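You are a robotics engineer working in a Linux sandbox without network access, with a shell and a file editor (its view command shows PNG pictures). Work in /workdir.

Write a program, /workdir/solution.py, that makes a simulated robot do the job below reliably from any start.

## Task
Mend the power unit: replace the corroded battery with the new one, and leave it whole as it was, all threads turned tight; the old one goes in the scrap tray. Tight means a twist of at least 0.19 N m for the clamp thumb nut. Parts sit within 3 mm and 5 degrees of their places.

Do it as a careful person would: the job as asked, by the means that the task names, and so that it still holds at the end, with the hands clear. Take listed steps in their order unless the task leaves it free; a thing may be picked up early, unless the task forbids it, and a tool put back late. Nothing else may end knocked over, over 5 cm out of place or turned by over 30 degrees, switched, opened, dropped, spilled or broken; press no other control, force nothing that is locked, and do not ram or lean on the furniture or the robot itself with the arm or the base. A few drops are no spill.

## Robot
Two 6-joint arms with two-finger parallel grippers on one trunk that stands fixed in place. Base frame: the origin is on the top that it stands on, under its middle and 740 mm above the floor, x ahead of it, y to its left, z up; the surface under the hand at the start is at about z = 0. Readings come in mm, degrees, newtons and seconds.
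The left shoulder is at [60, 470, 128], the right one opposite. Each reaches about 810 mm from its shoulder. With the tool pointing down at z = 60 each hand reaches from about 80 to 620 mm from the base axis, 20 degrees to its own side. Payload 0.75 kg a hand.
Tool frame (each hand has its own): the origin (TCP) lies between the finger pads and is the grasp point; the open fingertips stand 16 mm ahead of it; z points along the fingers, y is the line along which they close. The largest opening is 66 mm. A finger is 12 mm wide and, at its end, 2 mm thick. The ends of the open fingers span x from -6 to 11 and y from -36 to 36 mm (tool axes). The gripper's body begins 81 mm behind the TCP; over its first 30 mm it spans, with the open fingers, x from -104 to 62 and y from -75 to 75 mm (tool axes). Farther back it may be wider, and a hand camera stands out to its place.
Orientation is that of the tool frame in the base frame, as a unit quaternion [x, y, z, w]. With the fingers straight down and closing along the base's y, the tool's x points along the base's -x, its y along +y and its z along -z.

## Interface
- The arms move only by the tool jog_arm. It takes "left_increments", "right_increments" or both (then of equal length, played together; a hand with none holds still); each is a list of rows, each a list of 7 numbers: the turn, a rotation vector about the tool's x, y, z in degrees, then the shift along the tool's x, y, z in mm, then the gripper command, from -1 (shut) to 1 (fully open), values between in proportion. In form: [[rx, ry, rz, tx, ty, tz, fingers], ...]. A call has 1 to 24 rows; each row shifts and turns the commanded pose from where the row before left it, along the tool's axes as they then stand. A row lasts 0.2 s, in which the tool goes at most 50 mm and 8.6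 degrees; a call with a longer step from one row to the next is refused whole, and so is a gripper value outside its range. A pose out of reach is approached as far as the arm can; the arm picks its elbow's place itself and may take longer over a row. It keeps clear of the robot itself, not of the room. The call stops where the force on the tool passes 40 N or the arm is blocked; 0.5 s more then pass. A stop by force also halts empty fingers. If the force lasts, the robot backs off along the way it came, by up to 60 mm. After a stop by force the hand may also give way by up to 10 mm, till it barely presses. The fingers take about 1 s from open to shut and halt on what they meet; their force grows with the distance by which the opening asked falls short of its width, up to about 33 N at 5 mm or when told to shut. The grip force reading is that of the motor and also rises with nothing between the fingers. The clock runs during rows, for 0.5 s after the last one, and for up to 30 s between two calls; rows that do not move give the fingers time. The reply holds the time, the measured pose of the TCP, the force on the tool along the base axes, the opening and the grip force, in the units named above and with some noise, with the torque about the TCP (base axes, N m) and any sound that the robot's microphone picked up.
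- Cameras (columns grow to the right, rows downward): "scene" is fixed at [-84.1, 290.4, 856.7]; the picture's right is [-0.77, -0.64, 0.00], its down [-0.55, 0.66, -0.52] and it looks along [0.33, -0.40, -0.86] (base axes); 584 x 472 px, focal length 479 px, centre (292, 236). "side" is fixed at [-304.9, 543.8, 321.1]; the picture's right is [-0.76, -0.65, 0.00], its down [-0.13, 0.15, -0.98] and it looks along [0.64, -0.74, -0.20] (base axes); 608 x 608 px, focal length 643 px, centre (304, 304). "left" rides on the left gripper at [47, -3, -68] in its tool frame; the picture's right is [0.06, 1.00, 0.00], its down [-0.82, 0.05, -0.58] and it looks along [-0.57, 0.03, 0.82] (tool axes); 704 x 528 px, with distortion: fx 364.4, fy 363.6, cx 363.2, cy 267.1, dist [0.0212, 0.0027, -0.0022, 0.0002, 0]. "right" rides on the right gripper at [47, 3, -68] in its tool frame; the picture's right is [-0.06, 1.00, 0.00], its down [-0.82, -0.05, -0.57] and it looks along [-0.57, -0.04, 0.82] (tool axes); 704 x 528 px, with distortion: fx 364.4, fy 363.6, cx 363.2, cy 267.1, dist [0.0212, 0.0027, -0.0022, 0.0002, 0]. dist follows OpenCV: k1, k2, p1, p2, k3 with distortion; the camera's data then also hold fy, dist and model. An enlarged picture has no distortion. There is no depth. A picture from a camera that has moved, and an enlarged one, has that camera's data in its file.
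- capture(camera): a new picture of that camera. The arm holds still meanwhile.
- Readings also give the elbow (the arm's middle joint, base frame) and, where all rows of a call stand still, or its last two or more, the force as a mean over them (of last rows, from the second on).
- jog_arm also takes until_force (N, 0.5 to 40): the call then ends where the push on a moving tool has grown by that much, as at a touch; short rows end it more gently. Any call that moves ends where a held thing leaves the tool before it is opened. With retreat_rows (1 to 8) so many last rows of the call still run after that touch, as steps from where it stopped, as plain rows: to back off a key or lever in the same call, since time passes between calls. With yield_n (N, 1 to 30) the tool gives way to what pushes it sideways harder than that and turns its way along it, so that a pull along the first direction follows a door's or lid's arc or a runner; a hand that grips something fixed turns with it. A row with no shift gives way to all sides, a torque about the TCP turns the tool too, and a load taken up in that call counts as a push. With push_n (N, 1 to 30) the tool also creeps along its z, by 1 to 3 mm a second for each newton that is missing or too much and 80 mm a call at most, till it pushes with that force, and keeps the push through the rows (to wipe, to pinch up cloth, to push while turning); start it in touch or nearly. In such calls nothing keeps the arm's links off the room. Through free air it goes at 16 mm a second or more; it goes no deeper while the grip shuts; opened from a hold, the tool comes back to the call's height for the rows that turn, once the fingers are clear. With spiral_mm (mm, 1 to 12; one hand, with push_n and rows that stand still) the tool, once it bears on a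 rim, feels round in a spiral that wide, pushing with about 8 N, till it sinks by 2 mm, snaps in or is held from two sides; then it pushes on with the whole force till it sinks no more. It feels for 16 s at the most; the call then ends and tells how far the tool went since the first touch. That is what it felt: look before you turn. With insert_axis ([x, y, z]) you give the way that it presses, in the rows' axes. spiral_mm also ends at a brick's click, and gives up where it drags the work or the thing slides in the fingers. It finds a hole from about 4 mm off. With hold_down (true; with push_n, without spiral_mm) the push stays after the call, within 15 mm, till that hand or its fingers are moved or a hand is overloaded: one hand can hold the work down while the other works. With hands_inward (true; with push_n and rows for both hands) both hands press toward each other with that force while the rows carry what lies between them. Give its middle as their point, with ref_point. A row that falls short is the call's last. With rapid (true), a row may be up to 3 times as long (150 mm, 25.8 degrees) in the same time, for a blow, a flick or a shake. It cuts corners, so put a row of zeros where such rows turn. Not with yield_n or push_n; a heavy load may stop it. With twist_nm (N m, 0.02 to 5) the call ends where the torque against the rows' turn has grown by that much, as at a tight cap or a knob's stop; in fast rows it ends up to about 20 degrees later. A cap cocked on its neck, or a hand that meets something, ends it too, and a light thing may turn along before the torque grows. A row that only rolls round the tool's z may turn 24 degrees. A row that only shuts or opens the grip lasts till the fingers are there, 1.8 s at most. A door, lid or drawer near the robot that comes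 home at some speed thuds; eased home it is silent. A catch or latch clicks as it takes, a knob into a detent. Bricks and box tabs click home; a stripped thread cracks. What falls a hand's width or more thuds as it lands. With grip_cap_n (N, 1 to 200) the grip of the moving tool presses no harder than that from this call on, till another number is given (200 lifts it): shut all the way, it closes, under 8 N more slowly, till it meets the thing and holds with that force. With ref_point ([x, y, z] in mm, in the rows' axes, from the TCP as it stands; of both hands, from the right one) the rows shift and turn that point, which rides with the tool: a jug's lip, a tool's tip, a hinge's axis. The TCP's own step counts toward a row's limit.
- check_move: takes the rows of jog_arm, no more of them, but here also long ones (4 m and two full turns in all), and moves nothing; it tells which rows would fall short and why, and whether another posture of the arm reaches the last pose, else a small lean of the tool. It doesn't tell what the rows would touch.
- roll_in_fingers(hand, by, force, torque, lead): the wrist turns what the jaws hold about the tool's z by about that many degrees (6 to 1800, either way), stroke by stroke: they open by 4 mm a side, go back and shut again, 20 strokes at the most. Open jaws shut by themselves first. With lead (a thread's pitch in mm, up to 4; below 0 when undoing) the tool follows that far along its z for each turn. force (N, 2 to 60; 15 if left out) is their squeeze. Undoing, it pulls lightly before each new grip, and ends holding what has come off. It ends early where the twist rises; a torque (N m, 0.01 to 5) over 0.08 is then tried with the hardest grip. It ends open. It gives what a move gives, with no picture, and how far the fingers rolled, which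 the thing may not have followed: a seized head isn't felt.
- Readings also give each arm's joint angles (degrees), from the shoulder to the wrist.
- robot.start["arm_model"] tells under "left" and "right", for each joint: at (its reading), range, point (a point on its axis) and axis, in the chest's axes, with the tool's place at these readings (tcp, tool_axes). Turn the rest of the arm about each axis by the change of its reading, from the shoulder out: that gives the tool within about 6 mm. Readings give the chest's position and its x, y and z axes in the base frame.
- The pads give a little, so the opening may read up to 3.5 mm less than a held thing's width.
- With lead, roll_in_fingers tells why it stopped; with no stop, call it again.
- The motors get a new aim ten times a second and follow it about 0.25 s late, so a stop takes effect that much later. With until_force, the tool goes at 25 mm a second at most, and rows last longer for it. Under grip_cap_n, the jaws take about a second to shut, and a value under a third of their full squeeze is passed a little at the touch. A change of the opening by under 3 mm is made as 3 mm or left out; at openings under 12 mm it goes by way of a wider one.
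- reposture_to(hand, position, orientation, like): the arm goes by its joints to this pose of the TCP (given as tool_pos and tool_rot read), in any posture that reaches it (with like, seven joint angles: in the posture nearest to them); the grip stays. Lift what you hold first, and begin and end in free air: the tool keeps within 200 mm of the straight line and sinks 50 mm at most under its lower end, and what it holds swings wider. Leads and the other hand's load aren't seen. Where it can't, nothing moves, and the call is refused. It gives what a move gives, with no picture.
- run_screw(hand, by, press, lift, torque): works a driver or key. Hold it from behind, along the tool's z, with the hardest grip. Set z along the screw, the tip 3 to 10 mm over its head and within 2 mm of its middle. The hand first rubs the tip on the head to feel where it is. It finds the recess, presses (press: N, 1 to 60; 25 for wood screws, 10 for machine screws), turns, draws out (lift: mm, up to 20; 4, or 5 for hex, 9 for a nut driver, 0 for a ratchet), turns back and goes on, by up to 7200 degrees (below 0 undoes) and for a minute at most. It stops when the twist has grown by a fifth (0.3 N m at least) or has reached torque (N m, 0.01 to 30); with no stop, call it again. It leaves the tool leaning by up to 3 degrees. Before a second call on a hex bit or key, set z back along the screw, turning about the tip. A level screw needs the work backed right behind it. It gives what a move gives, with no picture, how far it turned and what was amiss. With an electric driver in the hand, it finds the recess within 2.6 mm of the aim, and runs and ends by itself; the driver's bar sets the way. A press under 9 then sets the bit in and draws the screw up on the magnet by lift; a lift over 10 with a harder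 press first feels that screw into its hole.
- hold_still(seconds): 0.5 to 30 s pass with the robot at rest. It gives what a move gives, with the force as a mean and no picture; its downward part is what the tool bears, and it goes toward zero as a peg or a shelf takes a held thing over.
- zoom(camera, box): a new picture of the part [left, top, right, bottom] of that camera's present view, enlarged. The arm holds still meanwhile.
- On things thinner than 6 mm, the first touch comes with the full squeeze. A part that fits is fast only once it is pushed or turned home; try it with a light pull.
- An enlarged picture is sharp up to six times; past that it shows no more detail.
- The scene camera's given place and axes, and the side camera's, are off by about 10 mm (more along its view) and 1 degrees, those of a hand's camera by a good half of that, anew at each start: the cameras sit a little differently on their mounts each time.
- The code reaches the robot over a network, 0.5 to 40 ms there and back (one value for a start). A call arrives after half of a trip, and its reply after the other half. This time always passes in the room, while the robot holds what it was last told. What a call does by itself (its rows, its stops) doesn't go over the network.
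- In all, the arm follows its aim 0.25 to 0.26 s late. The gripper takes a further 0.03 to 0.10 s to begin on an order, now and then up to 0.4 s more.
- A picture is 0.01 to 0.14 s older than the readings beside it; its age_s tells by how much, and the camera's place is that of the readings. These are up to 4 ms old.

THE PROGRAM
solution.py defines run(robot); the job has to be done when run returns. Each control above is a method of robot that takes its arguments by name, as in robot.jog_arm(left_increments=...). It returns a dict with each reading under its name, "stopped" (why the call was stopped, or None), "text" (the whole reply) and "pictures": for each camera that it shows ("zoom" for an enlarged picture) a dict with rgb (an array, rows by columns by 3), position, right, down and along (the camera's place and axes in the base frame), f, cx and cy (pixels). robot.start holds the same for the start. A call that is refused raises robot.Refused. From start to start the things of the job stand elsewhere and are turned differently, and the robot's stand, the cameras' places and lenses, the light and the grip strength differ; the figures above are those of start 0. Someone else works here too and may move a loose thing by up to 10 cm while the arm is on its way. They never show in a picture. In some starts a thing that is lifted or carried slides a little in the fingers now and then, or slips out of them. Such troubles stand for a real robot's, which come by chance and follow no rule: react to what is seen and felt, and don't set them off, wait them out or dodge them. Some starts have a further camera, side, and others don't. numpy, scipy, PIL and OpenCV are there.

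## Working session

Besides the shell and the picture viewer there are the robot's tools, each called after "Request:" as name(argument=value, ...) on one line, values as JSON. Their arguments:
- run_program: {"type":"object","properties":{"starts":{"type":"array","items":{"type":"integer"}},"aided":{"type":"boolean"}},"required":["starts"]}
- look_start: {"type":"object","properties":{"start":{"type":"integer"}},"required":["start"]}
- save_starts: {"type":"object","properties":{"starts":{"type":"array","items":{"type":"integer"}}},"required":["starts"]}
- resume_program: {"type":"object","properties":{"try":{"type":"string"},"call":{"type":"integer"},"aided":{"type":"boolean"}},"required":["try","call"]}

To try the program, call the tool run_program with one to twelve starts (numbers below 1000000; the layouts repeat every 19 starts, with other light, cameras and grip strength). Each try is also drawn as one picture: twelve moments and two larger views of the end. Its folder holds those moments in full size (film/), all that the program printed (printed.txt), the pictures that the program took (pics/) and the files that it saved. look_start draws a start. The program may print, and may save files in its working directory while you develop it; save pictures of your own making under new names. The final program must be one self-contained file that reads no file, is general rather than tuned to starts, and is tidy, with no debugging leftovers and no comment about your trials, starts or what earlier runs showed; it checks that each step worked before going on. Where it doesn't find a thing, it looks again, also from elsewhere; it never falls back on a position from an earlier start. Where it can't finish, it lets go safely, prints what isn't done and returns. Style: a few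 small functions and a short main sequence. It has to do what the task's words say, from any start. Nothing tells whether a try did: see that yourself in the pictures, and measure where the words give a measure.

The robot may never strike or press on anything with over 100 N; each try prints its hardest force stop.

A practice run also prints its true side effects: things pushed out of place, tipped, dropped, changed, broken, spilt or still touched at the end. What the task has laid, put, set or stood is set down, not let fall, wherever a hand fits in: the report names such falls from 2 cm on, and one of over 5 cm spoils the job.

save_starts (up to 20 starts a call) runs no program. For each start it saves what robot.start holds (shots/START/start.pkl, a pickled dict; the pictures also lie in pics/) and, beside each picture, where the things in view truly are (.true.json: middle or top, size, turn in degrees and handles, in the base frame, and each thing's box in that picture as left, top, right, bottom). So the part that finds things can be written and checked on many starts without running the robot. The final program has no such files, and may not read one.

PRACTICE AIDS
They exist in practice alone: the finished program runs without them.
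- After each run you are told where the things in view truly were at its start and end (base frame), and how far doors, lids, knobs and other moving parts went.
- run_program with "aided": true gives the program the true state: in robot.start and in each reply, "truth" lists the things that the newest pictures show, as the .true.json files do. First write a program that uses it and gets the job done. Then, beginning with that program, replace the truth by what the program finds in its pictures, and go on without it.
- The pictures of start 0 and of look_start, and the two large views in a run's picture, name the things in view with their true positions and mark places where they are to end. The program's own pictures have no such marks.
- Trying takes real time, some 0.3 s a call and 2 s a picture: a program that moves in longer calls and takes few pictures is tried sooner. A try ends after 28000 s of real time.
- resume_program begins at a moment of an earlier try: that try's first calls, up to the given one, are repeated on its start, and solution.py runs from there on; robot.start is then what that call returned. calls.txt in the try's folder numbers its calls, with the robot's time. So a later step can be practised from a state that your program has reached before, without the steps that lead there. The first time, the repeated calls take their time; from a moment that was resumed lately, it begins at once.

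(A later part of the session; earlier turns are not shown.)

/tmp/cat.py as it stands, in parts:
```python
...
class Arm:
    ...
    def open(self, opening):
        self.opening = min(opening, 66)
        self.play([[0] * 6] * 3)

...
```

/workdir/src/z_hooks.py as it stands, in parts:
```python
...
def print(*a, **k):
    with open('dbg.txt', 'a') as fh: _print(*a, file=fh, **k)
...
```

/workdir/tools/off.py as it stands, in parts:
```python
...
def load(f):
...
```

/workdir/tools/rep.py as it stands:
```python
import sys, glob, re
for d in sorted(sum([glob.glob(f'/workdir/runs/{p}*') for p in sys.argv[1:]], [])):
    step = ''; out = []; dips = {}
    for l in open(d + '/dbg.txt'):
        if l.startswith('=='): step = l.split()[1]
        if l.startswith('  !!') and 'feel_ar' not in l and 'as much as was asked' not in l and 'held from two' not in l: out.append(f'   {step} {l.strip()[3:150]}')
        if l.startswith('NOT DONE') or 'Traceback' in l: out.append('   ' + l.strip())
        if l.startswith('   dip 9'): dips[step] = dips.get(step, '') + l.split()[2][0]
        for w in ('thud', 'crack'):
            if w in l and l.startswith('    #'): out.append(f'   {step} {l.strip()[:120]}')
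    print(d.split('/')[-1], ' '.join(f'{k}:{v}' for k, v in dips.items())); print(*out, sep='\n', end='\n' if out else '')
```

Request:
run_program(starts=[77,78,79,80,81,82,83,84,85,86,87,88])

```text
start 77: the program ran to its end; ended at 1319 s after 872 calls; force stops 0; side effects: none; picture: runs/074_start77/film.png
truly, at the start (base frame, mm): new battery middle [435.0, 88.0, 28.0], turned 110.0 degrees; battery clamp bar middle [263.0, -80.0, 64.0], turned -90.0 degrees; clamp thumb nut middle [263.0, -12.0, 75.0], turned -90.0 degrees; clamp thumb nut middle [263.0, -148.0, 75.0], turned -90.0 degrees; battery connector middle [292.0, -80.0, 72.0], turned -90.0 degrees; corroded battery middle [263.0, -80.0, 35.0], turned -90.0 degrees; scrap tray top [301.0, -340.0, 4.0], turned -90.0 degrees; lock power unit middle [291.0, -50.0, 39.0], turned -90.0 degrees; scrap tray middle [301.0, -340.0, 15.0], turned -90.0 degrees; leaflet middle [643.0, -8.0, 133.0], turned -89.0 degrees; product box middle [696.0, -570.0, 30.0], turned -93.0 degrees
truly, at the end (base frame, mm): new battery middle [265.0, -81.0, 34.0], turned -89.0 degrees; battery clamp bar middle [266.0, -80.0, 64.0], turned -89.0 degrees; clamp thumb nut middle [264.0, -13.0, 75.0], turned 20.0 degrees; clamp thumb nut middle [266.0, -149.0, 75.0], turned -43.0 degrees; battery connector middle [294.0, -81.0, 72.0], turned -89.0 degrees; corroded battery middle [299.0, -337.0, 32.0], turned -89.0 degrees; scrap tray top [301.0, -340.0, 4.0], turned -90.0 degrees; scrap tray middle [301.0, -340.0, 15.0], turned -90.0 degrees

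start 78: the program ran to its end; ended at 1201 s after 812 calls; force stops 0; side effects: none; picture: runs/074_start78/film.png
truly, at the start (base frame, mm): new battery middle [262.0, 190.0, 28.0], turned 36.0 degrees; battery clamp bar middle [213.0, -80.0, 64.0], turned -90.0 degrees; clamp thumb nut middle [213.0, -12.0, 75.0], turned -90.0 degrees; clamp thumb nut middle [213.0, -148.0, 75.0], turned -90.0 degrees; battery connector middle [242.0, -80.0, 72.0], turned -90.0 degrees; corroded battery middle [213.0, -80.0, 35.0], turned -90.0 degrees; scrap tray top [251.0, -340.0, 4.0], turned -90.0 degrees; lock power unit middle [241.0, -50.0, 39.0], turned -90.0 degrees; leaflet middle [567.0, 17.0, 133.0], turned -85.0 degrees; scrap tray middle [251.0, -340.0, 15.0], turned -90.0 degrees
truly, at the end (base frame, mm): new battery middle [212.0, -81.0, 34.0], turned -90.0 degrees; battery clamp bar middle [213.0, -79.0, 64.0], turned -90.0 degrees; clamp thumb nut middle [213.0, -12.0, 75.0], turned 22.0 degrees; clamp thumb nut middle [212.0, -148.0, 75.0], turned 6.0 degrees; battery connector middle [242.0, -80.0, 72.0], turned -90.0 degrees; corroded battery middle [252.0, -340.0, 32.0], turned -90.0 degrees; scrap tray top [251.0, -340.0, 4.0], turned -90.0 degrees; scrap tray middle [251.0, -340.0, 15.0], turned -90.0 degrees; product box middle [646.0, -570.0, 30.0], turned -93.0 degrees

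start 79: the program ran to its end; ended at 1088 s after 734 calls; force stops 0; side effects: none; picture: runs/074_start79/film.png
truly, at the start (base frame, mm): new battery middle [385.0, 121.0, 28.0], turned -28.0 degrees; battery clamp bar middle [263.0, -130.0, 64.0], turned -90.0 degrees; clamp thumb nut middle [263.0, -62.0, 75.0], turned -90.0 degrees; clamp thumb nut middle [263.0, -198.0, 75.0], turned -90.0 degrees; battery connector middle [292.0, -130.0, 72.0], turned -90.0 degrees; corroded battery middle [263.0, -130.0, 35.0], turned -90.0 degrees; scrap tray top [301.0, -390.0, 4.0], turned -90.0 degrees; lock power unit middle [291.0, -100.0, 39.0], turned -90.0 degrees; scrap tray middle [301.0, -390.0, 15.0], turned -90.0 degrees; leaflet middle [586.0, -113.0, 133.0], turned -100.0 degrees
truly, at the end (base frame, mm): new battery middle [263.0, -130.0, 34.0], turned -90.0 degrees; battery clamp bar middle [262.0, -130.0, 64.0], turned -90.0 degrees; clamp thumb nut middle [262.0, -63.0, 75.0], turned -161.0 degrees; clamp thumb nut middle [262.0, -199.0, 75.0], turned 12.0 degrees; battery connector middle [291.0, -131.0, 72.0], turned -90.0 degrees; corroded battery middle [304.0, -392.0, 32.0], turned -90.0 degrees; scrap tray middle [301.0, -390.0, 15.0], turned -90.0 degrees; terminal block middle [636.0, 480.0, 8.0], turned -83.0 degrees

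start 80: the program ran to its end; ended at 1312 s after 848 calls; force stops 0; side effects: none; picture: runs/074_start80/film.png
truly, at the start (base frame, mm): new battery middle [397.0, 210.0, 28.0], turned -33.0 degrees; battery clamp bar middle [263.0, -30.0, 64.0], turned -90.0 degrees; clamp thumb nut middle [263.0, 38.0, 75.0], turned -90.0 degrees; clamp thumb nut middle [263.0, -98.0, 75.0], turned -90.0 degrees; battery connector middle [292.0, -30.0, 72.0], turned -90.0 degrees; corroded battery middle [263.0, -30.0, 35.0], turned -90.0 degrees; scrap tray top [301.0, -290.0, 4.0], turned -90.0 degrees; lock power unit middle [291.0, 0.0, 39.0], turned -90.0 degrees; scrap tray middle [301.0, -290.0, 15.0], turned -90.0 degrees; leaflet middle [597.0, -112.0, 133.0], turned -94.0 degrees
truly, at the end (base frame, mm): new battery middle [263.0, -29.0, 34.0], turned -90.0 degrees; battery clamp bar middle [264.0, -29.0, 64.0], turned -90.0 degrees; clamp thumb nut middle [263.0, 38.0, 75.0], turned 56.0 degrees; clamp thumb nut middle [263.0, -98.0, 75.0], turned -9.0 degrees; battery connector middle [292.0, -30.0, 72.0], turned -90.0 degrees; corroded battery middle [303.0, -288.0, 32.0], turned 90.0 degrees; scrap tray top [301.0, -290.0, 4.0], turned -90.0 degrees; scrap tray middle [301.0, -290.0, 15.0], turned -90.0 degrees

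start 81: the program ran to its end; ended at 1171 s after 791 calls; force stops 0; side effects: none; picture: runs/074_start81/film.png
truly, at the start (base frame, mm): new battery middle [202.0, 155.0, 28.0], turned -169.0 degrees; battery clamp bar middle [213.0, -80.0, 64.0], turned -90.0 degrees; clamp thumb nut middle [213.0, -12.0, 75.0], turned -90.0 degrees; clamp thumb nut middle [213.0, -148.0, 75.0], turned -90.0 degrees; battery connector middle [242.0, -80.0, 72.0], turned -90.0 degrees; corroded battery middle [213.0, -80.0, 35.0], turned -90.0 degrees; scrap tray top [251.0, -340.0, 4.0], turned -90.0 degrees; lock power unit middle [241.0, -50.0, 39.0], turned -90.0 degrees; scrap tray middle [251.0, -340.0, 15.0], turned -90.0 degrees; leaflet middle [593.0, 23.0, 133.0], turned -84.0 degrees
truly, at the end (base frame, mm): new battery middle [212.0, -81.0, 34.0], turned -90.0 degrees; battery clamp bar middle [212.0, -80.0, 64.0], turned -90.0 degrees; clamp thumb nut middle [212.0, -13.0, 75.0], turned 38.0 degrees; clamp thumb nut middle [211.0, -149.0, 75.0], turned 14.0 degrees; battery connector middle [241.0, -81.0, 72.0], turned -91.0 degrees; corroded battery middle [251.0, -339.0, 32.0], turned 90.0 degrees; scrap tray top [251.0, -340.0, 4.0], turned -90.0 degrees; scrap tray middle [251.0, -340.0, 15.0], turned -90.0 degrees

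start 82: the program ran to its end; ended at 1134 s after 737 calls; force stops 0; side effects: none; picture: runs/074_start82/film.png
truly, at the start (base frame, mm): new battery middle [333.0, 220.0, 28.0], turned -152.0 degrees; battery clamp bar middle [263.0, -130.0, 64.0], turned -90.0 degrees; clamp thumb nut middle [263.0, -62.0, 75.0], turned -90.0 degrees; clamp thumb nut middle [263.0, -198.0, 75.0], turned -90.0 degrees; battery connector middle [292.0, -130.0, 72.0], turned -90.0 degrees; corroded battery middle [263.0, -130.0, 35.0], turned -90.0 degrees; scrap tray top [301.0, -390.0, 4.0], turned -90.0 degrees; lock power unit middle [291.0, -100.0, 39.0], turned -90.0 degrees; scrap tray middle [301.0, -390.0, 15.0], turned -90.0 degrees; leaflet middle [584.0, -224.0, 133.0], turned -76.0 degrees
truly, at the end (base frame, mm): new battery middle [263.0, -130.0, 34.0], turned -90.0 degrees; battery clamp bar middle [263.0, -131.0, 64.0], turned -90.0 degrees; clamp thumb nut middle [263.0, -62.0, 75.0], turned -148.0 degrees; clamp thumb nut middle [262.0, -198.0, 75.0], turned 17.0 degrees; battery connector middle [292.0, -130.0, 72.0], turned -90.0 degrees; corroded battery middle [302.0, -389.0, 32.0], turned 90.0 degrees; scrap tray top [301.0, -390.0, 4.0], turned -90.0 degrees; scrap tray middle [301.0, -390.0, 15.0], turned -90.0 degrees; leaflet middle [584.0, -224.0, 133.0], turned -76.0 degrees

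start 83: the program ran to its end; ended at 1114 s after 755 calls; force stops 0; side effects: none; picture: runs/074_start83/film.png
truly, at the start (base frame, mm): new battery middle [249.0, 99.0, 28.0], turned 137.0 degrees; battery clamp bar middle [213.0, -180.0, 64.0], turned -90.0 degrees; clamp thumb nut middle [213.0, -112.0, 75.0], turned -90.0 degrees; clamp thumb nut middle [213.0, -248.0, 75.0], turned -90.0 degrees; battery connector middle [242.0, -180.0, 72.0], turned -90.0 degrees; corroded battery middle [213.0, -180.0, 35.0], turned -90.0 degrees; scrap tray top [251.0, -440.0, 4.0], turned -90.0 degrees; terminal block middle [586.0, 430.0, 8.0], turned -83.0 degrees; sealed screw tub middle [646.0, 330.0, 32.0], turned -86.0 degrees; scrap tray middle [251.0, -440.0, 15.0], turned -90.0 degrees; lock power unit middle [241.0, -150.0, 39.0], turned -90.0 degrees; leaflet middle [524.0, -150.0, 133.0], turned -94.0 degrees
truly, at the end (base frame, mm): new battery middle [213.0, -180.0, 34.0], turned -90.0 degrees; battery clamp bar middle [212.0, -180.0, 64.0], turned -91.0 degrees; clamp thumb nut middle [212.0, -112.0, 75.0], turned 14.0 degrees; clamp thumb nut middle [212.0, -248.0, 75.0], turned 34.0 degrees; battery connector middle [241.0, -180.0, 72.0], turned -90.0 degrees; corroded battery middle [252.0, -441.0, 32.0], turned 90.0 degrees; scrap tray top [251.0, -440.0, 4.0], turned -90.0 degrees; scrap tray middle [251.0, -440.0, 15.0], turned -90.0 degrees; terminal block middle [586.0, 430.0, 8.0], turned -83.0 degrees; lock power unit middle [240.0, -150.0, 39.0], turned -90.0 degrees; leaflet middle [524.0, -150.0, 133.0], turned -94.0 degrees

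start 84: the program ran to its end; ended at 1149 s after 743 calls; force stops 0; side effects: none; picture: runs/074_start84/film.png
truly, at the start (base frame, mm): new battery middle [317.0, 179.0, 28.0], turned 3.0 degrees; battery clamp bar middle [263.0, -30.0, 64.0], turned -90.0 degrees; clamp thumb nut middle [263.0, 38.0, 75.0], turned -90.0 degrees; clamp thumb nut middle [263.0, -98.0, 75.0], turned -90.0 degrees; battery connector middle [292.0, -30.0, 72.0], turned -90.0 degrees; corroded battery middle [263.0, -30.0, 35.0], turned -90.0 degrees; scrap tray top [301.0, -290.0, 4.0], turned -90.0 degrees; lock power unit middle [291.0, 0.0, 39.0], turned -90.0 degrees; leaflet middle [529.0, -107.0, 133.0], turned -76.0 degrees; scrap tray middle [301.0, -290.0, 15.0], turned -90.0 degrees
truly, at the end (base frame, mm): new battery middle [263.0, -30.0, 34.0], turned -90.0 degrees; battery clamp bar middle [263.0, -29.0, 64.0], turned -90.0 degrees; clamp thumb nut middle [263.0, 38.0, 75.0], turned 28.0 degrees; clamp thumb nut middle [263.0, -98.0, 75.0], turned 7.0 degrees; battery connector middle [292.0, -30.0, 72.0], turned -90.0 degrees; corroded battery middle [306.0, -291.0, 32.0], turned 90.0 degrees; scrap tray top [301.0, -290.0, 4.0], turned -90.0 degrees; scrap tray middle [301.0, -290.0, 15.0], turned -90.0 degrees

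start 85: the program ran to its end; ended at 1208 s after 807 calls; force stops 0; side effects: none; picture: runs/074_start85/film.png
truly, at the start (base frame, mm): new battery middle [351.0, 178.0, 28.0], turned 91.0 degrees; battery clamp bar middle [263.0, -130.0, 64.0], turned -90.0 degrees; clamp thumb nut middle [263.0, -62.0, 75.0], turned -90.0 degrees; clamp thumb nut middle [263.0, -198.0, 75.0], turned -90.0 degrees; battery connector middle [292.0, -130.0, 72.0], turned -90.0 degrees; corroded battery middle [263.0, -130.0, 35.0], turned -90.0 degrees; scrap tray top [301.0, -390.0, 4.0], turned -90.0 degrees; lock power unit middle [291.0, -100.0, 39.0], turned -90.0 degrees; leaflet middle [603.0, -56.0, 133.0], turned -107.0 degrees; scrap tray middle [301.0, -390.0, 15.0], turned -90.0 degrees
truly, at the end (base frame, mm): new battery middle [262.0, -130.0, 34.0], turned -90.0 degrees; battery clamp bar middle [262.0, -131.0, 64.0], turned -90.0 degrees; clamp thumb nut middle [262.0, -63.0, 75.0], turned -170.0 degrees; clamp thumb nut middle [262.0, -199.0, 75.0], turned 8.0 degrees; battery connector middle [291.0, -131.0, 72.0], turned -91.0 degrees; corroded battery middle [303.0, -392.0, 32.0], turned -90.0 degrees; scrap tray top [301.0, -390.0, 4.0], turned -90.0 degrees; scrap tray middle [301.0, -390.0, 15.0], turned -90.0 degrees

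start 86: the program ran to its end; ended at 1092 s after 730 calls; force stops 0; side effects: none; picture: runs/074_start86/film.png
truly, at the start (base frame, mm): new battery middle [341.0, 99.0, 28.0], turned 102.0 degrees; battery clamp bar middle [263.0, -180.0, 64.0], turned -90.0 degrees; clamp thumb nut middle [263.0, -112.0, 75.0], turned -90.0 degrees; clamp thumb nut middle [263.0, -248.0, 75.0], turned -90.0 degrees; battery connector middle [292.0, -180.0, 72.0], turned -90.0 degrees; corroded battery middle [263.0, -180.0, 35.0], turned -90.0 degrees; scrap tray top [301.0, -440.0, 4.0], turned -90.0 degrees; scrap tray middle [301.0, -440.0, 15.0], turned -90.0 degrees; lock power unit middle [291.0, -150.0, 39.0], turned -90.0 degrees; terminal block middle [636.0, 430.0, 8.0], turned -83.0 degrees; leaflet middle [542.0, -189.0, 133.0], turned -91.0 degrees; sealed screw tub middle [696.0, 330.0, 32.0], turned -86.0 degrees
truly, at the end (base frame, mm): new battery middle [262.0, -181.0, 34.0], turned -90.0 degrees; battery clamp bar middle [262.0, -180.0, 64.0], turned -90.0 degrees; clamp thumb nut middle [262.0, -113.0, 75.0], turned 5.0 degrees; clamp thumb nut middle [262.0, -249.0, 75.0], turned 19.0 degrees; battery connector middle [291.0, -181.0, 72.0], turned -90.0 degrees; corroded battery middle [302.0, -435.0, 32.0], turned 90.0 degrees; scrap tray top [301.0, -440.0, 4.0], turned -90.0 degrees; scrap tray middle [301.0, -440.0, 15.0], turned -90.0 degrees; lock power unit middle [290.0, -151.0, 39.0], turned -90.0 degrees; leaflet middle [542.0, -189.0, 133.0], turned -91.0 degrees

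start 87: the program ran to its end; ended at 1036 s after 693 calls; force stops 0; side effects: none; picture: runs/074_start87/film.png
truly, at the start (base frame, mm): new battery middle [166.0, 110.0, 28.0], turned -77.0 degrees; battery clamp bar middle [213.0, -180.0, 64.0], turned -90.0 degrees; clamp thumb nut middle [213.0, -112.0, 75.0], turned -90.0 degrees; clamp thumb nut middle [213.0, -248.0, 75.0], turned -90.0 degrees; battery connector middle [242.0, -180.0, 72.0], turned -90.0 degrees; corroded battery middle [213.0, -180.0, 35.0], turned -90.0 degrees; scrap tray top [251.0, -440.0, 4.0], turned -90.0 degrees; leaflet middle [497.0, -245.0, 133.0], turned -99.0 degrees; scrap tray middle [251.0, -440.0, 15.0], turned -90.0 degrees; terminal block middle [586.0, 430.0, 8.0], turned -83.0 degrees; sealed screw tub middle [646.0, 330.0, 32.0], turned -86.0 degrees; lock power unit middle [241.0, -150.0, 39.0], turned -90.0 degrees; product box middle [646.0, -670.0, 30.0], turned -93.0 degrees
truly, at the end (base frame, mm): new battery middle [213.0, -179.0, 34.0], turned -90.0 degrees; battery clamp bar middle [213.0, -179.0, 64.0], turned -90.0 degrees; clamp thumb nut middle [213.0, -112.0, 75.0], turned 28.0 degrees; clamp thumb nut middle [212.0, -248.0, 75.0], turned 16.0 degrees; battery connector middle [241.0, -180.0, 72.0], turned -91.0 degrees; corroded battery middle [250.0, -439.0, 32.0], turned -90.0 degrees; scrap tray top [251.0, -440.0, 4.0], turned -90.0 degrees; scrap tray middle [251.0, -440.0, 15.0], turned -90.0 degrees; leaflet middle [497.0, -245.0, 133.0], turned -99.0 degrees; terminal block middle [586.0, 430.0, 8.0], turned -83.0 degrees; lock power unit middle [240.0, -150.0, 39.0], turned -90.0 degrees

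start 88: the program ran to its end; ended at 1226 s after 810 calls; force stops 0; side effects: none; picture: runs/074_start88/film.png
truly, at the start (base frame, mm): new battery middle [122.0, 203.0, 28.0], turned -137.0 degrees; battery clamp bar middle [163.0, -30.0, 64.0], turned -90.0 degrees; clamp thumb nut middle [163.0, 38.0, 75.0], turned -90.0 degrees; clamp thumb nut middle [163.0, -98.0, 75.0], turned -90.0 degrees; battery connector middle [192.0, -30.0, 72.0], turned -90.0 degrees; corroded battery middle [163.0, -30.0, 35.0], turned -90.0 degrees; scrap tray top [201.0, -290.0, 4.0], turned -90.0 degrees; leaflet middle [473.0, 38.0, 133.0], turned -77.0 degrees; lock power unit middle [191.0, 0.0, 39.0], turned -90.0 degrees; scrap tray middle [201.0, -290.0, 15.0], turned -90.0 degrees
truly, at the end (base frame, mm): new battery middle [163.0, -31.0, 34.0], turned -90.0 degrees; battery clamp bar middle [164.0, -30.0, 64.0], turned -90.0 degrees; clamp thumb nut middle [163.0, 38.0, 75.0], turned 13.0 degrees; clamp thumb nut middle [163.0, -98.0, 75.0], turned 95.0 degrees; battery connector middle [192.0, -30.0, 72.0], turned -90.0 degrees; corroded battery middle [203.0, -294.0, 32.0], turned -89.0 degrees; scrap tray top [201.0, -290.0, 4.0], turned -90.0 degrees; scrap tray middle [201.0, -290.0, 15.0], turned -90.0 degrees; product box middle [596.0, -520.0, 30.0], turned -93.0 degrees
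```

```bash
cd /workdir; python3 tools/rep.py 074 | cut -c1-170; grep -h "pin D_" runs/074*/dbg.txt | awk -F'] ' '{print $3}' | cut -c1-4 | tr '\n' ' '; for s in 77 88; do grep -A12 "== T1" runs/074_start$s/dbg.txt | grep ' tw ' | tail -2 | cut -c1-90; done
```

```text
074_start77 NEW:F BAR:TF NUT1:T NUT0:F CONN:T
   fetch #64 the part has slipped out of the fingers < play jog move rise pick_up carry fetch
   nut0 #202 the part has slipped out of the fingers < play jog move pick_up carry set_aside take_out
   nut0 #230 stopped in row 6 (right hand): the held thing left the tool; the commanded pose is now the measured one < play twist twist stroke unscrew pick
   NEW #442 the part has slipped out of the fingers < play jog move rise travel line_up insert
074_start78 NEW:F BAR:T NUT1:T NUT0:F CONN:T
   NUT0 #542 the thumb nut is not where it was thought to be < look look watch reach_for pick_up put_in persist
074_start79 NEW:F BAR:F NUT1:T NUT0:T CONN:F
074_start80 NEW:T BAR:T NUT1:TF NUT0:TF CONN:TT
074_start81 NEW:F BAR:F NUT1:F NUT0:F CONN:TF
074_start82 NEW:F BAR:F NUT1:T NUT0:T CONN:F
   BAR #387 the part has slipped out of the fingers < play jog move rise pick_up put_in persist
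074_start83 NEW:F BAR:F NUT1:F NUT0:T CONN:TF
074_start84 NEW:F BAR:F NUT1:T NUT0:F CONN:T
074_start85 NEW:F BAR:F NUT1:T NUT0:F CONN:TT
   conn #104 the part has slipped out of the fingers < play jog move travel set_down carry set_aside
074_start86 NEW:F BAR:F NUT1:T NUT0:F CONN:T
074_start87 NEW:F BAR:F NUT1:F NUT0:T CONN:F
074_start88 NEW:T BAR:F NUT1:TF NUT0:T CONN:TT
0.82 0.8  0.66 0.71 0.81 0.8  0.73 0.74 0.74 0.8  0.96 0.71 0.68 0.83 0.74 0.73 0.68 0.81     tw #770 32 [272.4 -17.3  89.7] 22.8 0.18 [] []
    tw #771 38 [272.7 -17.1  89.7] 22.8 0.26 [] []
    tw #677 57 [167.   35.5  91.1] 23.0 0.35 [] []
    tw #678 55 [167.   35.5  91.1] 23.0 -0.15 [] []
```

View /workdir/runs/074_start88/film.png

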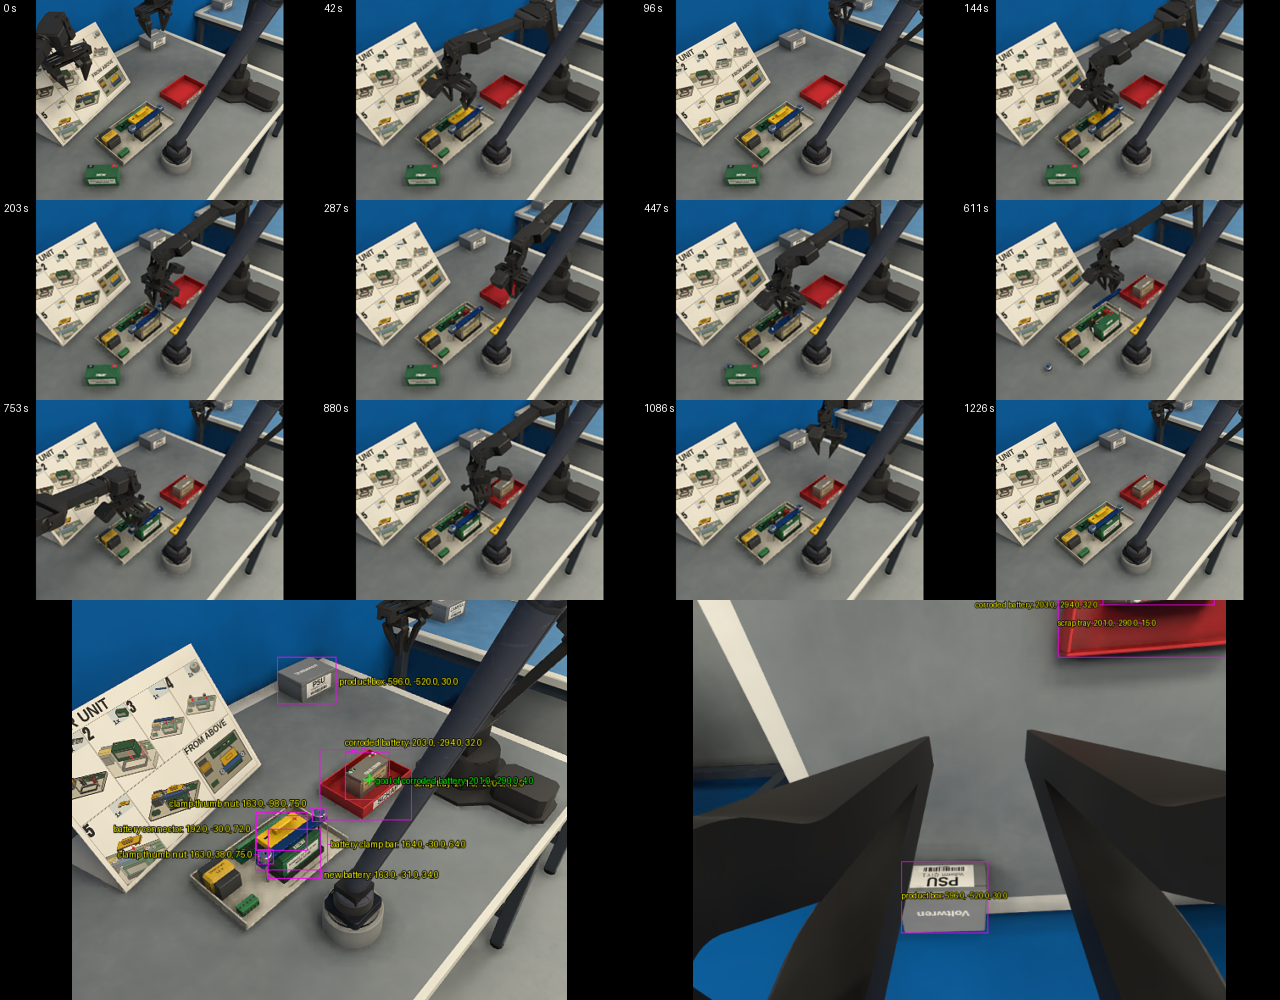

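```bash
cd /workdir; cat > /tmp/tq.py <<'E'
import pickle,glob,sys,re,numpy as np
def ld(f):
    out=[]
    with open(f,'rb') as fh:
        while True:
            try: out.append(pickle.load(fh))
            except EOFError: return out
for d in sorted(glob.glob(f'/workdir/runs/{sys.argv[1]}*')):
    st={l.split()[1]:int(l.split()[3]) for l in open(d+'/dbg.txt') if l.startswith('==')}
    L=ld(d+'/log.pkl'); s=d[-2:]
    for a,b in (('T1','T2'),('T2','T3'),('T3','CONN')):
        held=[];free=[]
        for n,k,kw,r in L:
            if not st[a]<n<=st[b] or k!='jog_arm': continue
            h='left' if 'left_increments' in kw else 'right'; rows=np.array(kw[h+'_increments'])
            if abs(rows[:,[0,1,3,4,5]]).max()==0 and rows[0,2]!=0:
                (held if r[h+'_gripper_width']<28 else free).append((rows[0,2],r[h+'_torque'][2]))
        up=[t for z,t in held if z>0]
        s+=f' | {a} max {max(up):.2f} idle {max([abs(t) for z,t in free],default=0):.2f} n{len(up)}'
    print(s)
E
python3 /tmp/tq.py 074; awk '/== conn/,/== nut0/' runs/074_start85/dbg.txt | grep -E 'pin|!!|L0' | cut -c1-130 | head -7
```

```text
77 | T1 max 0.35 idle 0.01 n26 | T2 max 0.48 idle 0.01 n2 | T3 max 0.42 idle 0.00 n6
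78 | T1 max 0.34 idle 0.00 n26 | T2 max 0.35 idle 0.03 n2 | T3 max 0.44 idle 0.05 n1
79 | T1 max 0.35 idle 0.00 n24 | T2 max 0.42 idle 0.01 n4 | T3 max 0.40 idle 0.01 n5
80 | T1 max 0.39 idle 0.02 n25 | T2 max 0.44 idle 0.01 n4 | T3 max 0.42 idle 0.02 n1
81 | T1 max 0.33 idle 0.00 n25 | T2 max 0.44 idle 0.01 n1 | T3 max 0.33 idle 0.01 n3
82 | T1 max 0.36 idle 0.01 n23 | T2 max 0.36 idle 0.02 n3 | T3 max 0.34 idle 0.00 n2
83 | T1 max 0.39 idle 0.00 n25 | T2 max 0.45 idle 0.02 n1 | T3 max 0.40 idle 0.00 n1
84 | T1 max 0.35 idle 0.01 n25 | T2 max 0.44 idle 0.01 n1 | T3 max 0.47 idle 0.00 n1
85 | T1 max 0.34 idle 0.00 n26 | T2 max 0.43 idle 0.01 n1 | T3 max 0.46 idle 0.02 n1
86 | T1 max 0.41 idle 0.05 n28 | T2 max 0.45 idle 0.02 n2 | T3 max 0.46 idle 0.02 n1
87 | T1 max 0.39 idle 0.02 n24 | T2 max 0.37 idle 0.02 n3 | T3 max 0.35 idle 0.01 n2
88 | T1 max 0.35 idle 0.00 n25 | T2 max 0.37 idle 0.01 n1 | T3 max 0.46 idle 0.02 n1
  L017 #86 power uni q0.85 d [-0.1 -0.4 -0.   0.3  0.1  0. ] at [ 261.2 -130.9   -0.     0.3    0.1    0. ] 
  L018 #91 power uni q0.93 d [ 0.3  0.4  0.1 -0.1 -0.1  0.1] at [ 261.5 -130.5    0.     0.2    0.     0.1] 
  L019 #101 connector q0.70 d [-0.   1.2 -0.7 -0.4 -0.3  0.2] at [ 286.8 -134.    76.1   -2.6    1.     0.3] 
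  !! #104 the part has slipped out of the fingers < play jog move travel set_down carry set_aside
   pin D_020 connector [ 170.3 -127.6    0. ] -> [ 169.2 -125.6   -0.9   -0.8   -0.9    0.5] 0.74 0  5
```

```bash
cd /workdir; cat src/a_base.py src/b_arm.py src/c_job.py > /tmp/before.py; wc -l /tmp/before.py; for f in a_base b_arm c_job; do awk -v f=$f 'length>100 {print f":"NR":"length": "$0}' src/$f.py; done
```

```text
1226 /tmp/before.py
a_base:247:103:         layers = cv2.resize(np.float32(layers.reshape(len(range(2, rows, 4)), -1, 4)), (columns, rows))
a_base:267:101:     rays = grid(*[a + s * (np.arange(n) + 0.5) / n for a, s, n in zip(low, size, counts)], [0]) - eye
a_base:308:105:     points = [grid(*np.linspace(solid.corners.min(0) - (2, 2, 0), solid.corners.max(0) + (2, 2, 0), 7).T)
a_base:315:102:     """Points on the visible outlines: in the model, in the picture, the normals, the colour steps."""
a_base:330:102:     (behind, beside), (before, own) = (picture.trace(scene, pixels + s * normal) for s in (1.5, -1.5))
a_base:347:105:         found.append((pixels + (0, number * len(picture.image)), normal, step, np.stack(rates, 1) * 100))
a_base:365:103:     weight = effect ** 2 / (effect ** 2 + 0.3) @ parts ** 2     # favours the few points that fix a way
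a_base:428:102:         match = sum(cv2.matchTemplate(part(field).astype(np.float32), part(kernel).astype(np.float32),
b_arm:6:106: LAG = np.array([0.2, 0.9, 0.45, 0.1, 0.2, 0.2])         # friction leaves each joint about this far behind
b_arm:72:105:         pos, rot, angles, self.width, self.force, self.torque = (reply[f"{self.name}_{key}"] for key in (
b_arm:74:106:         self.q = self.solve(pose_of(pos, Rotation.from_quat(rot).as_matrix().T), np.array(angles)[JOINTS])
b_arm:88:105:             for left in range(int(max(norm(step[:3]) / 45, norm(step[3:]) / 8, lift / pace)) + 1, 0, -1):
b_arm:145:119:         return self.chain(self.joints_for(goal) + self.offset - SHOULDER * np.degrees(height / self.distance(goal)))[0]
b_arm:167:101:             if self.loaded and self.distance(self.pose) > 500:      # a bent wrist eases the shoulder
c_job:29:106:         return [(thing.solids, pose())] + [(t.solids, t.place) for t in self.things if t.carrier is thing]
c_job:34:107:             (t.solids, t.pose) for t in self.things if thing not in (t, t.carrier) and t.place is not None]
c_job:53:105:             return fit_edges(pictures, self.bodies(thing), guess, self.besides(thing), doubt, thing.grip)
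c_job:60:106:         if thing.solids is NUT and thing.carrier:       # the fingers hide much: only a clear shift counts
c_job:80:102:         """Places to look for a thing: where it was, where a fixed camera sees it, then everywhere."""
c_job:122:103:                 poses, shares = zip(*(self.fit([picture], part, T, JUST_SEEN) for picture in pictures))
c_job:172:105:         between, others = box((-8, 8), (-opening / 2, opening / 2), (-80, 16), BLACK), self.besides(part)
c_job:178:107:         taken, opening = wire(self.besides(thing)), 66 if thing.solids is BAR_ON_EDGE else thing.width + 20
c_job:180:102:         unit, spots = gap(pose(), self.unit.pose), grid(range(60, 400, 10), range(-500, 501, 10), [0])
c_job:206:102:     return min(grasps(thing), key=lambda grasp: max(abs(arm.joints_for(T @ grasp)[5]) for T in poses))
```

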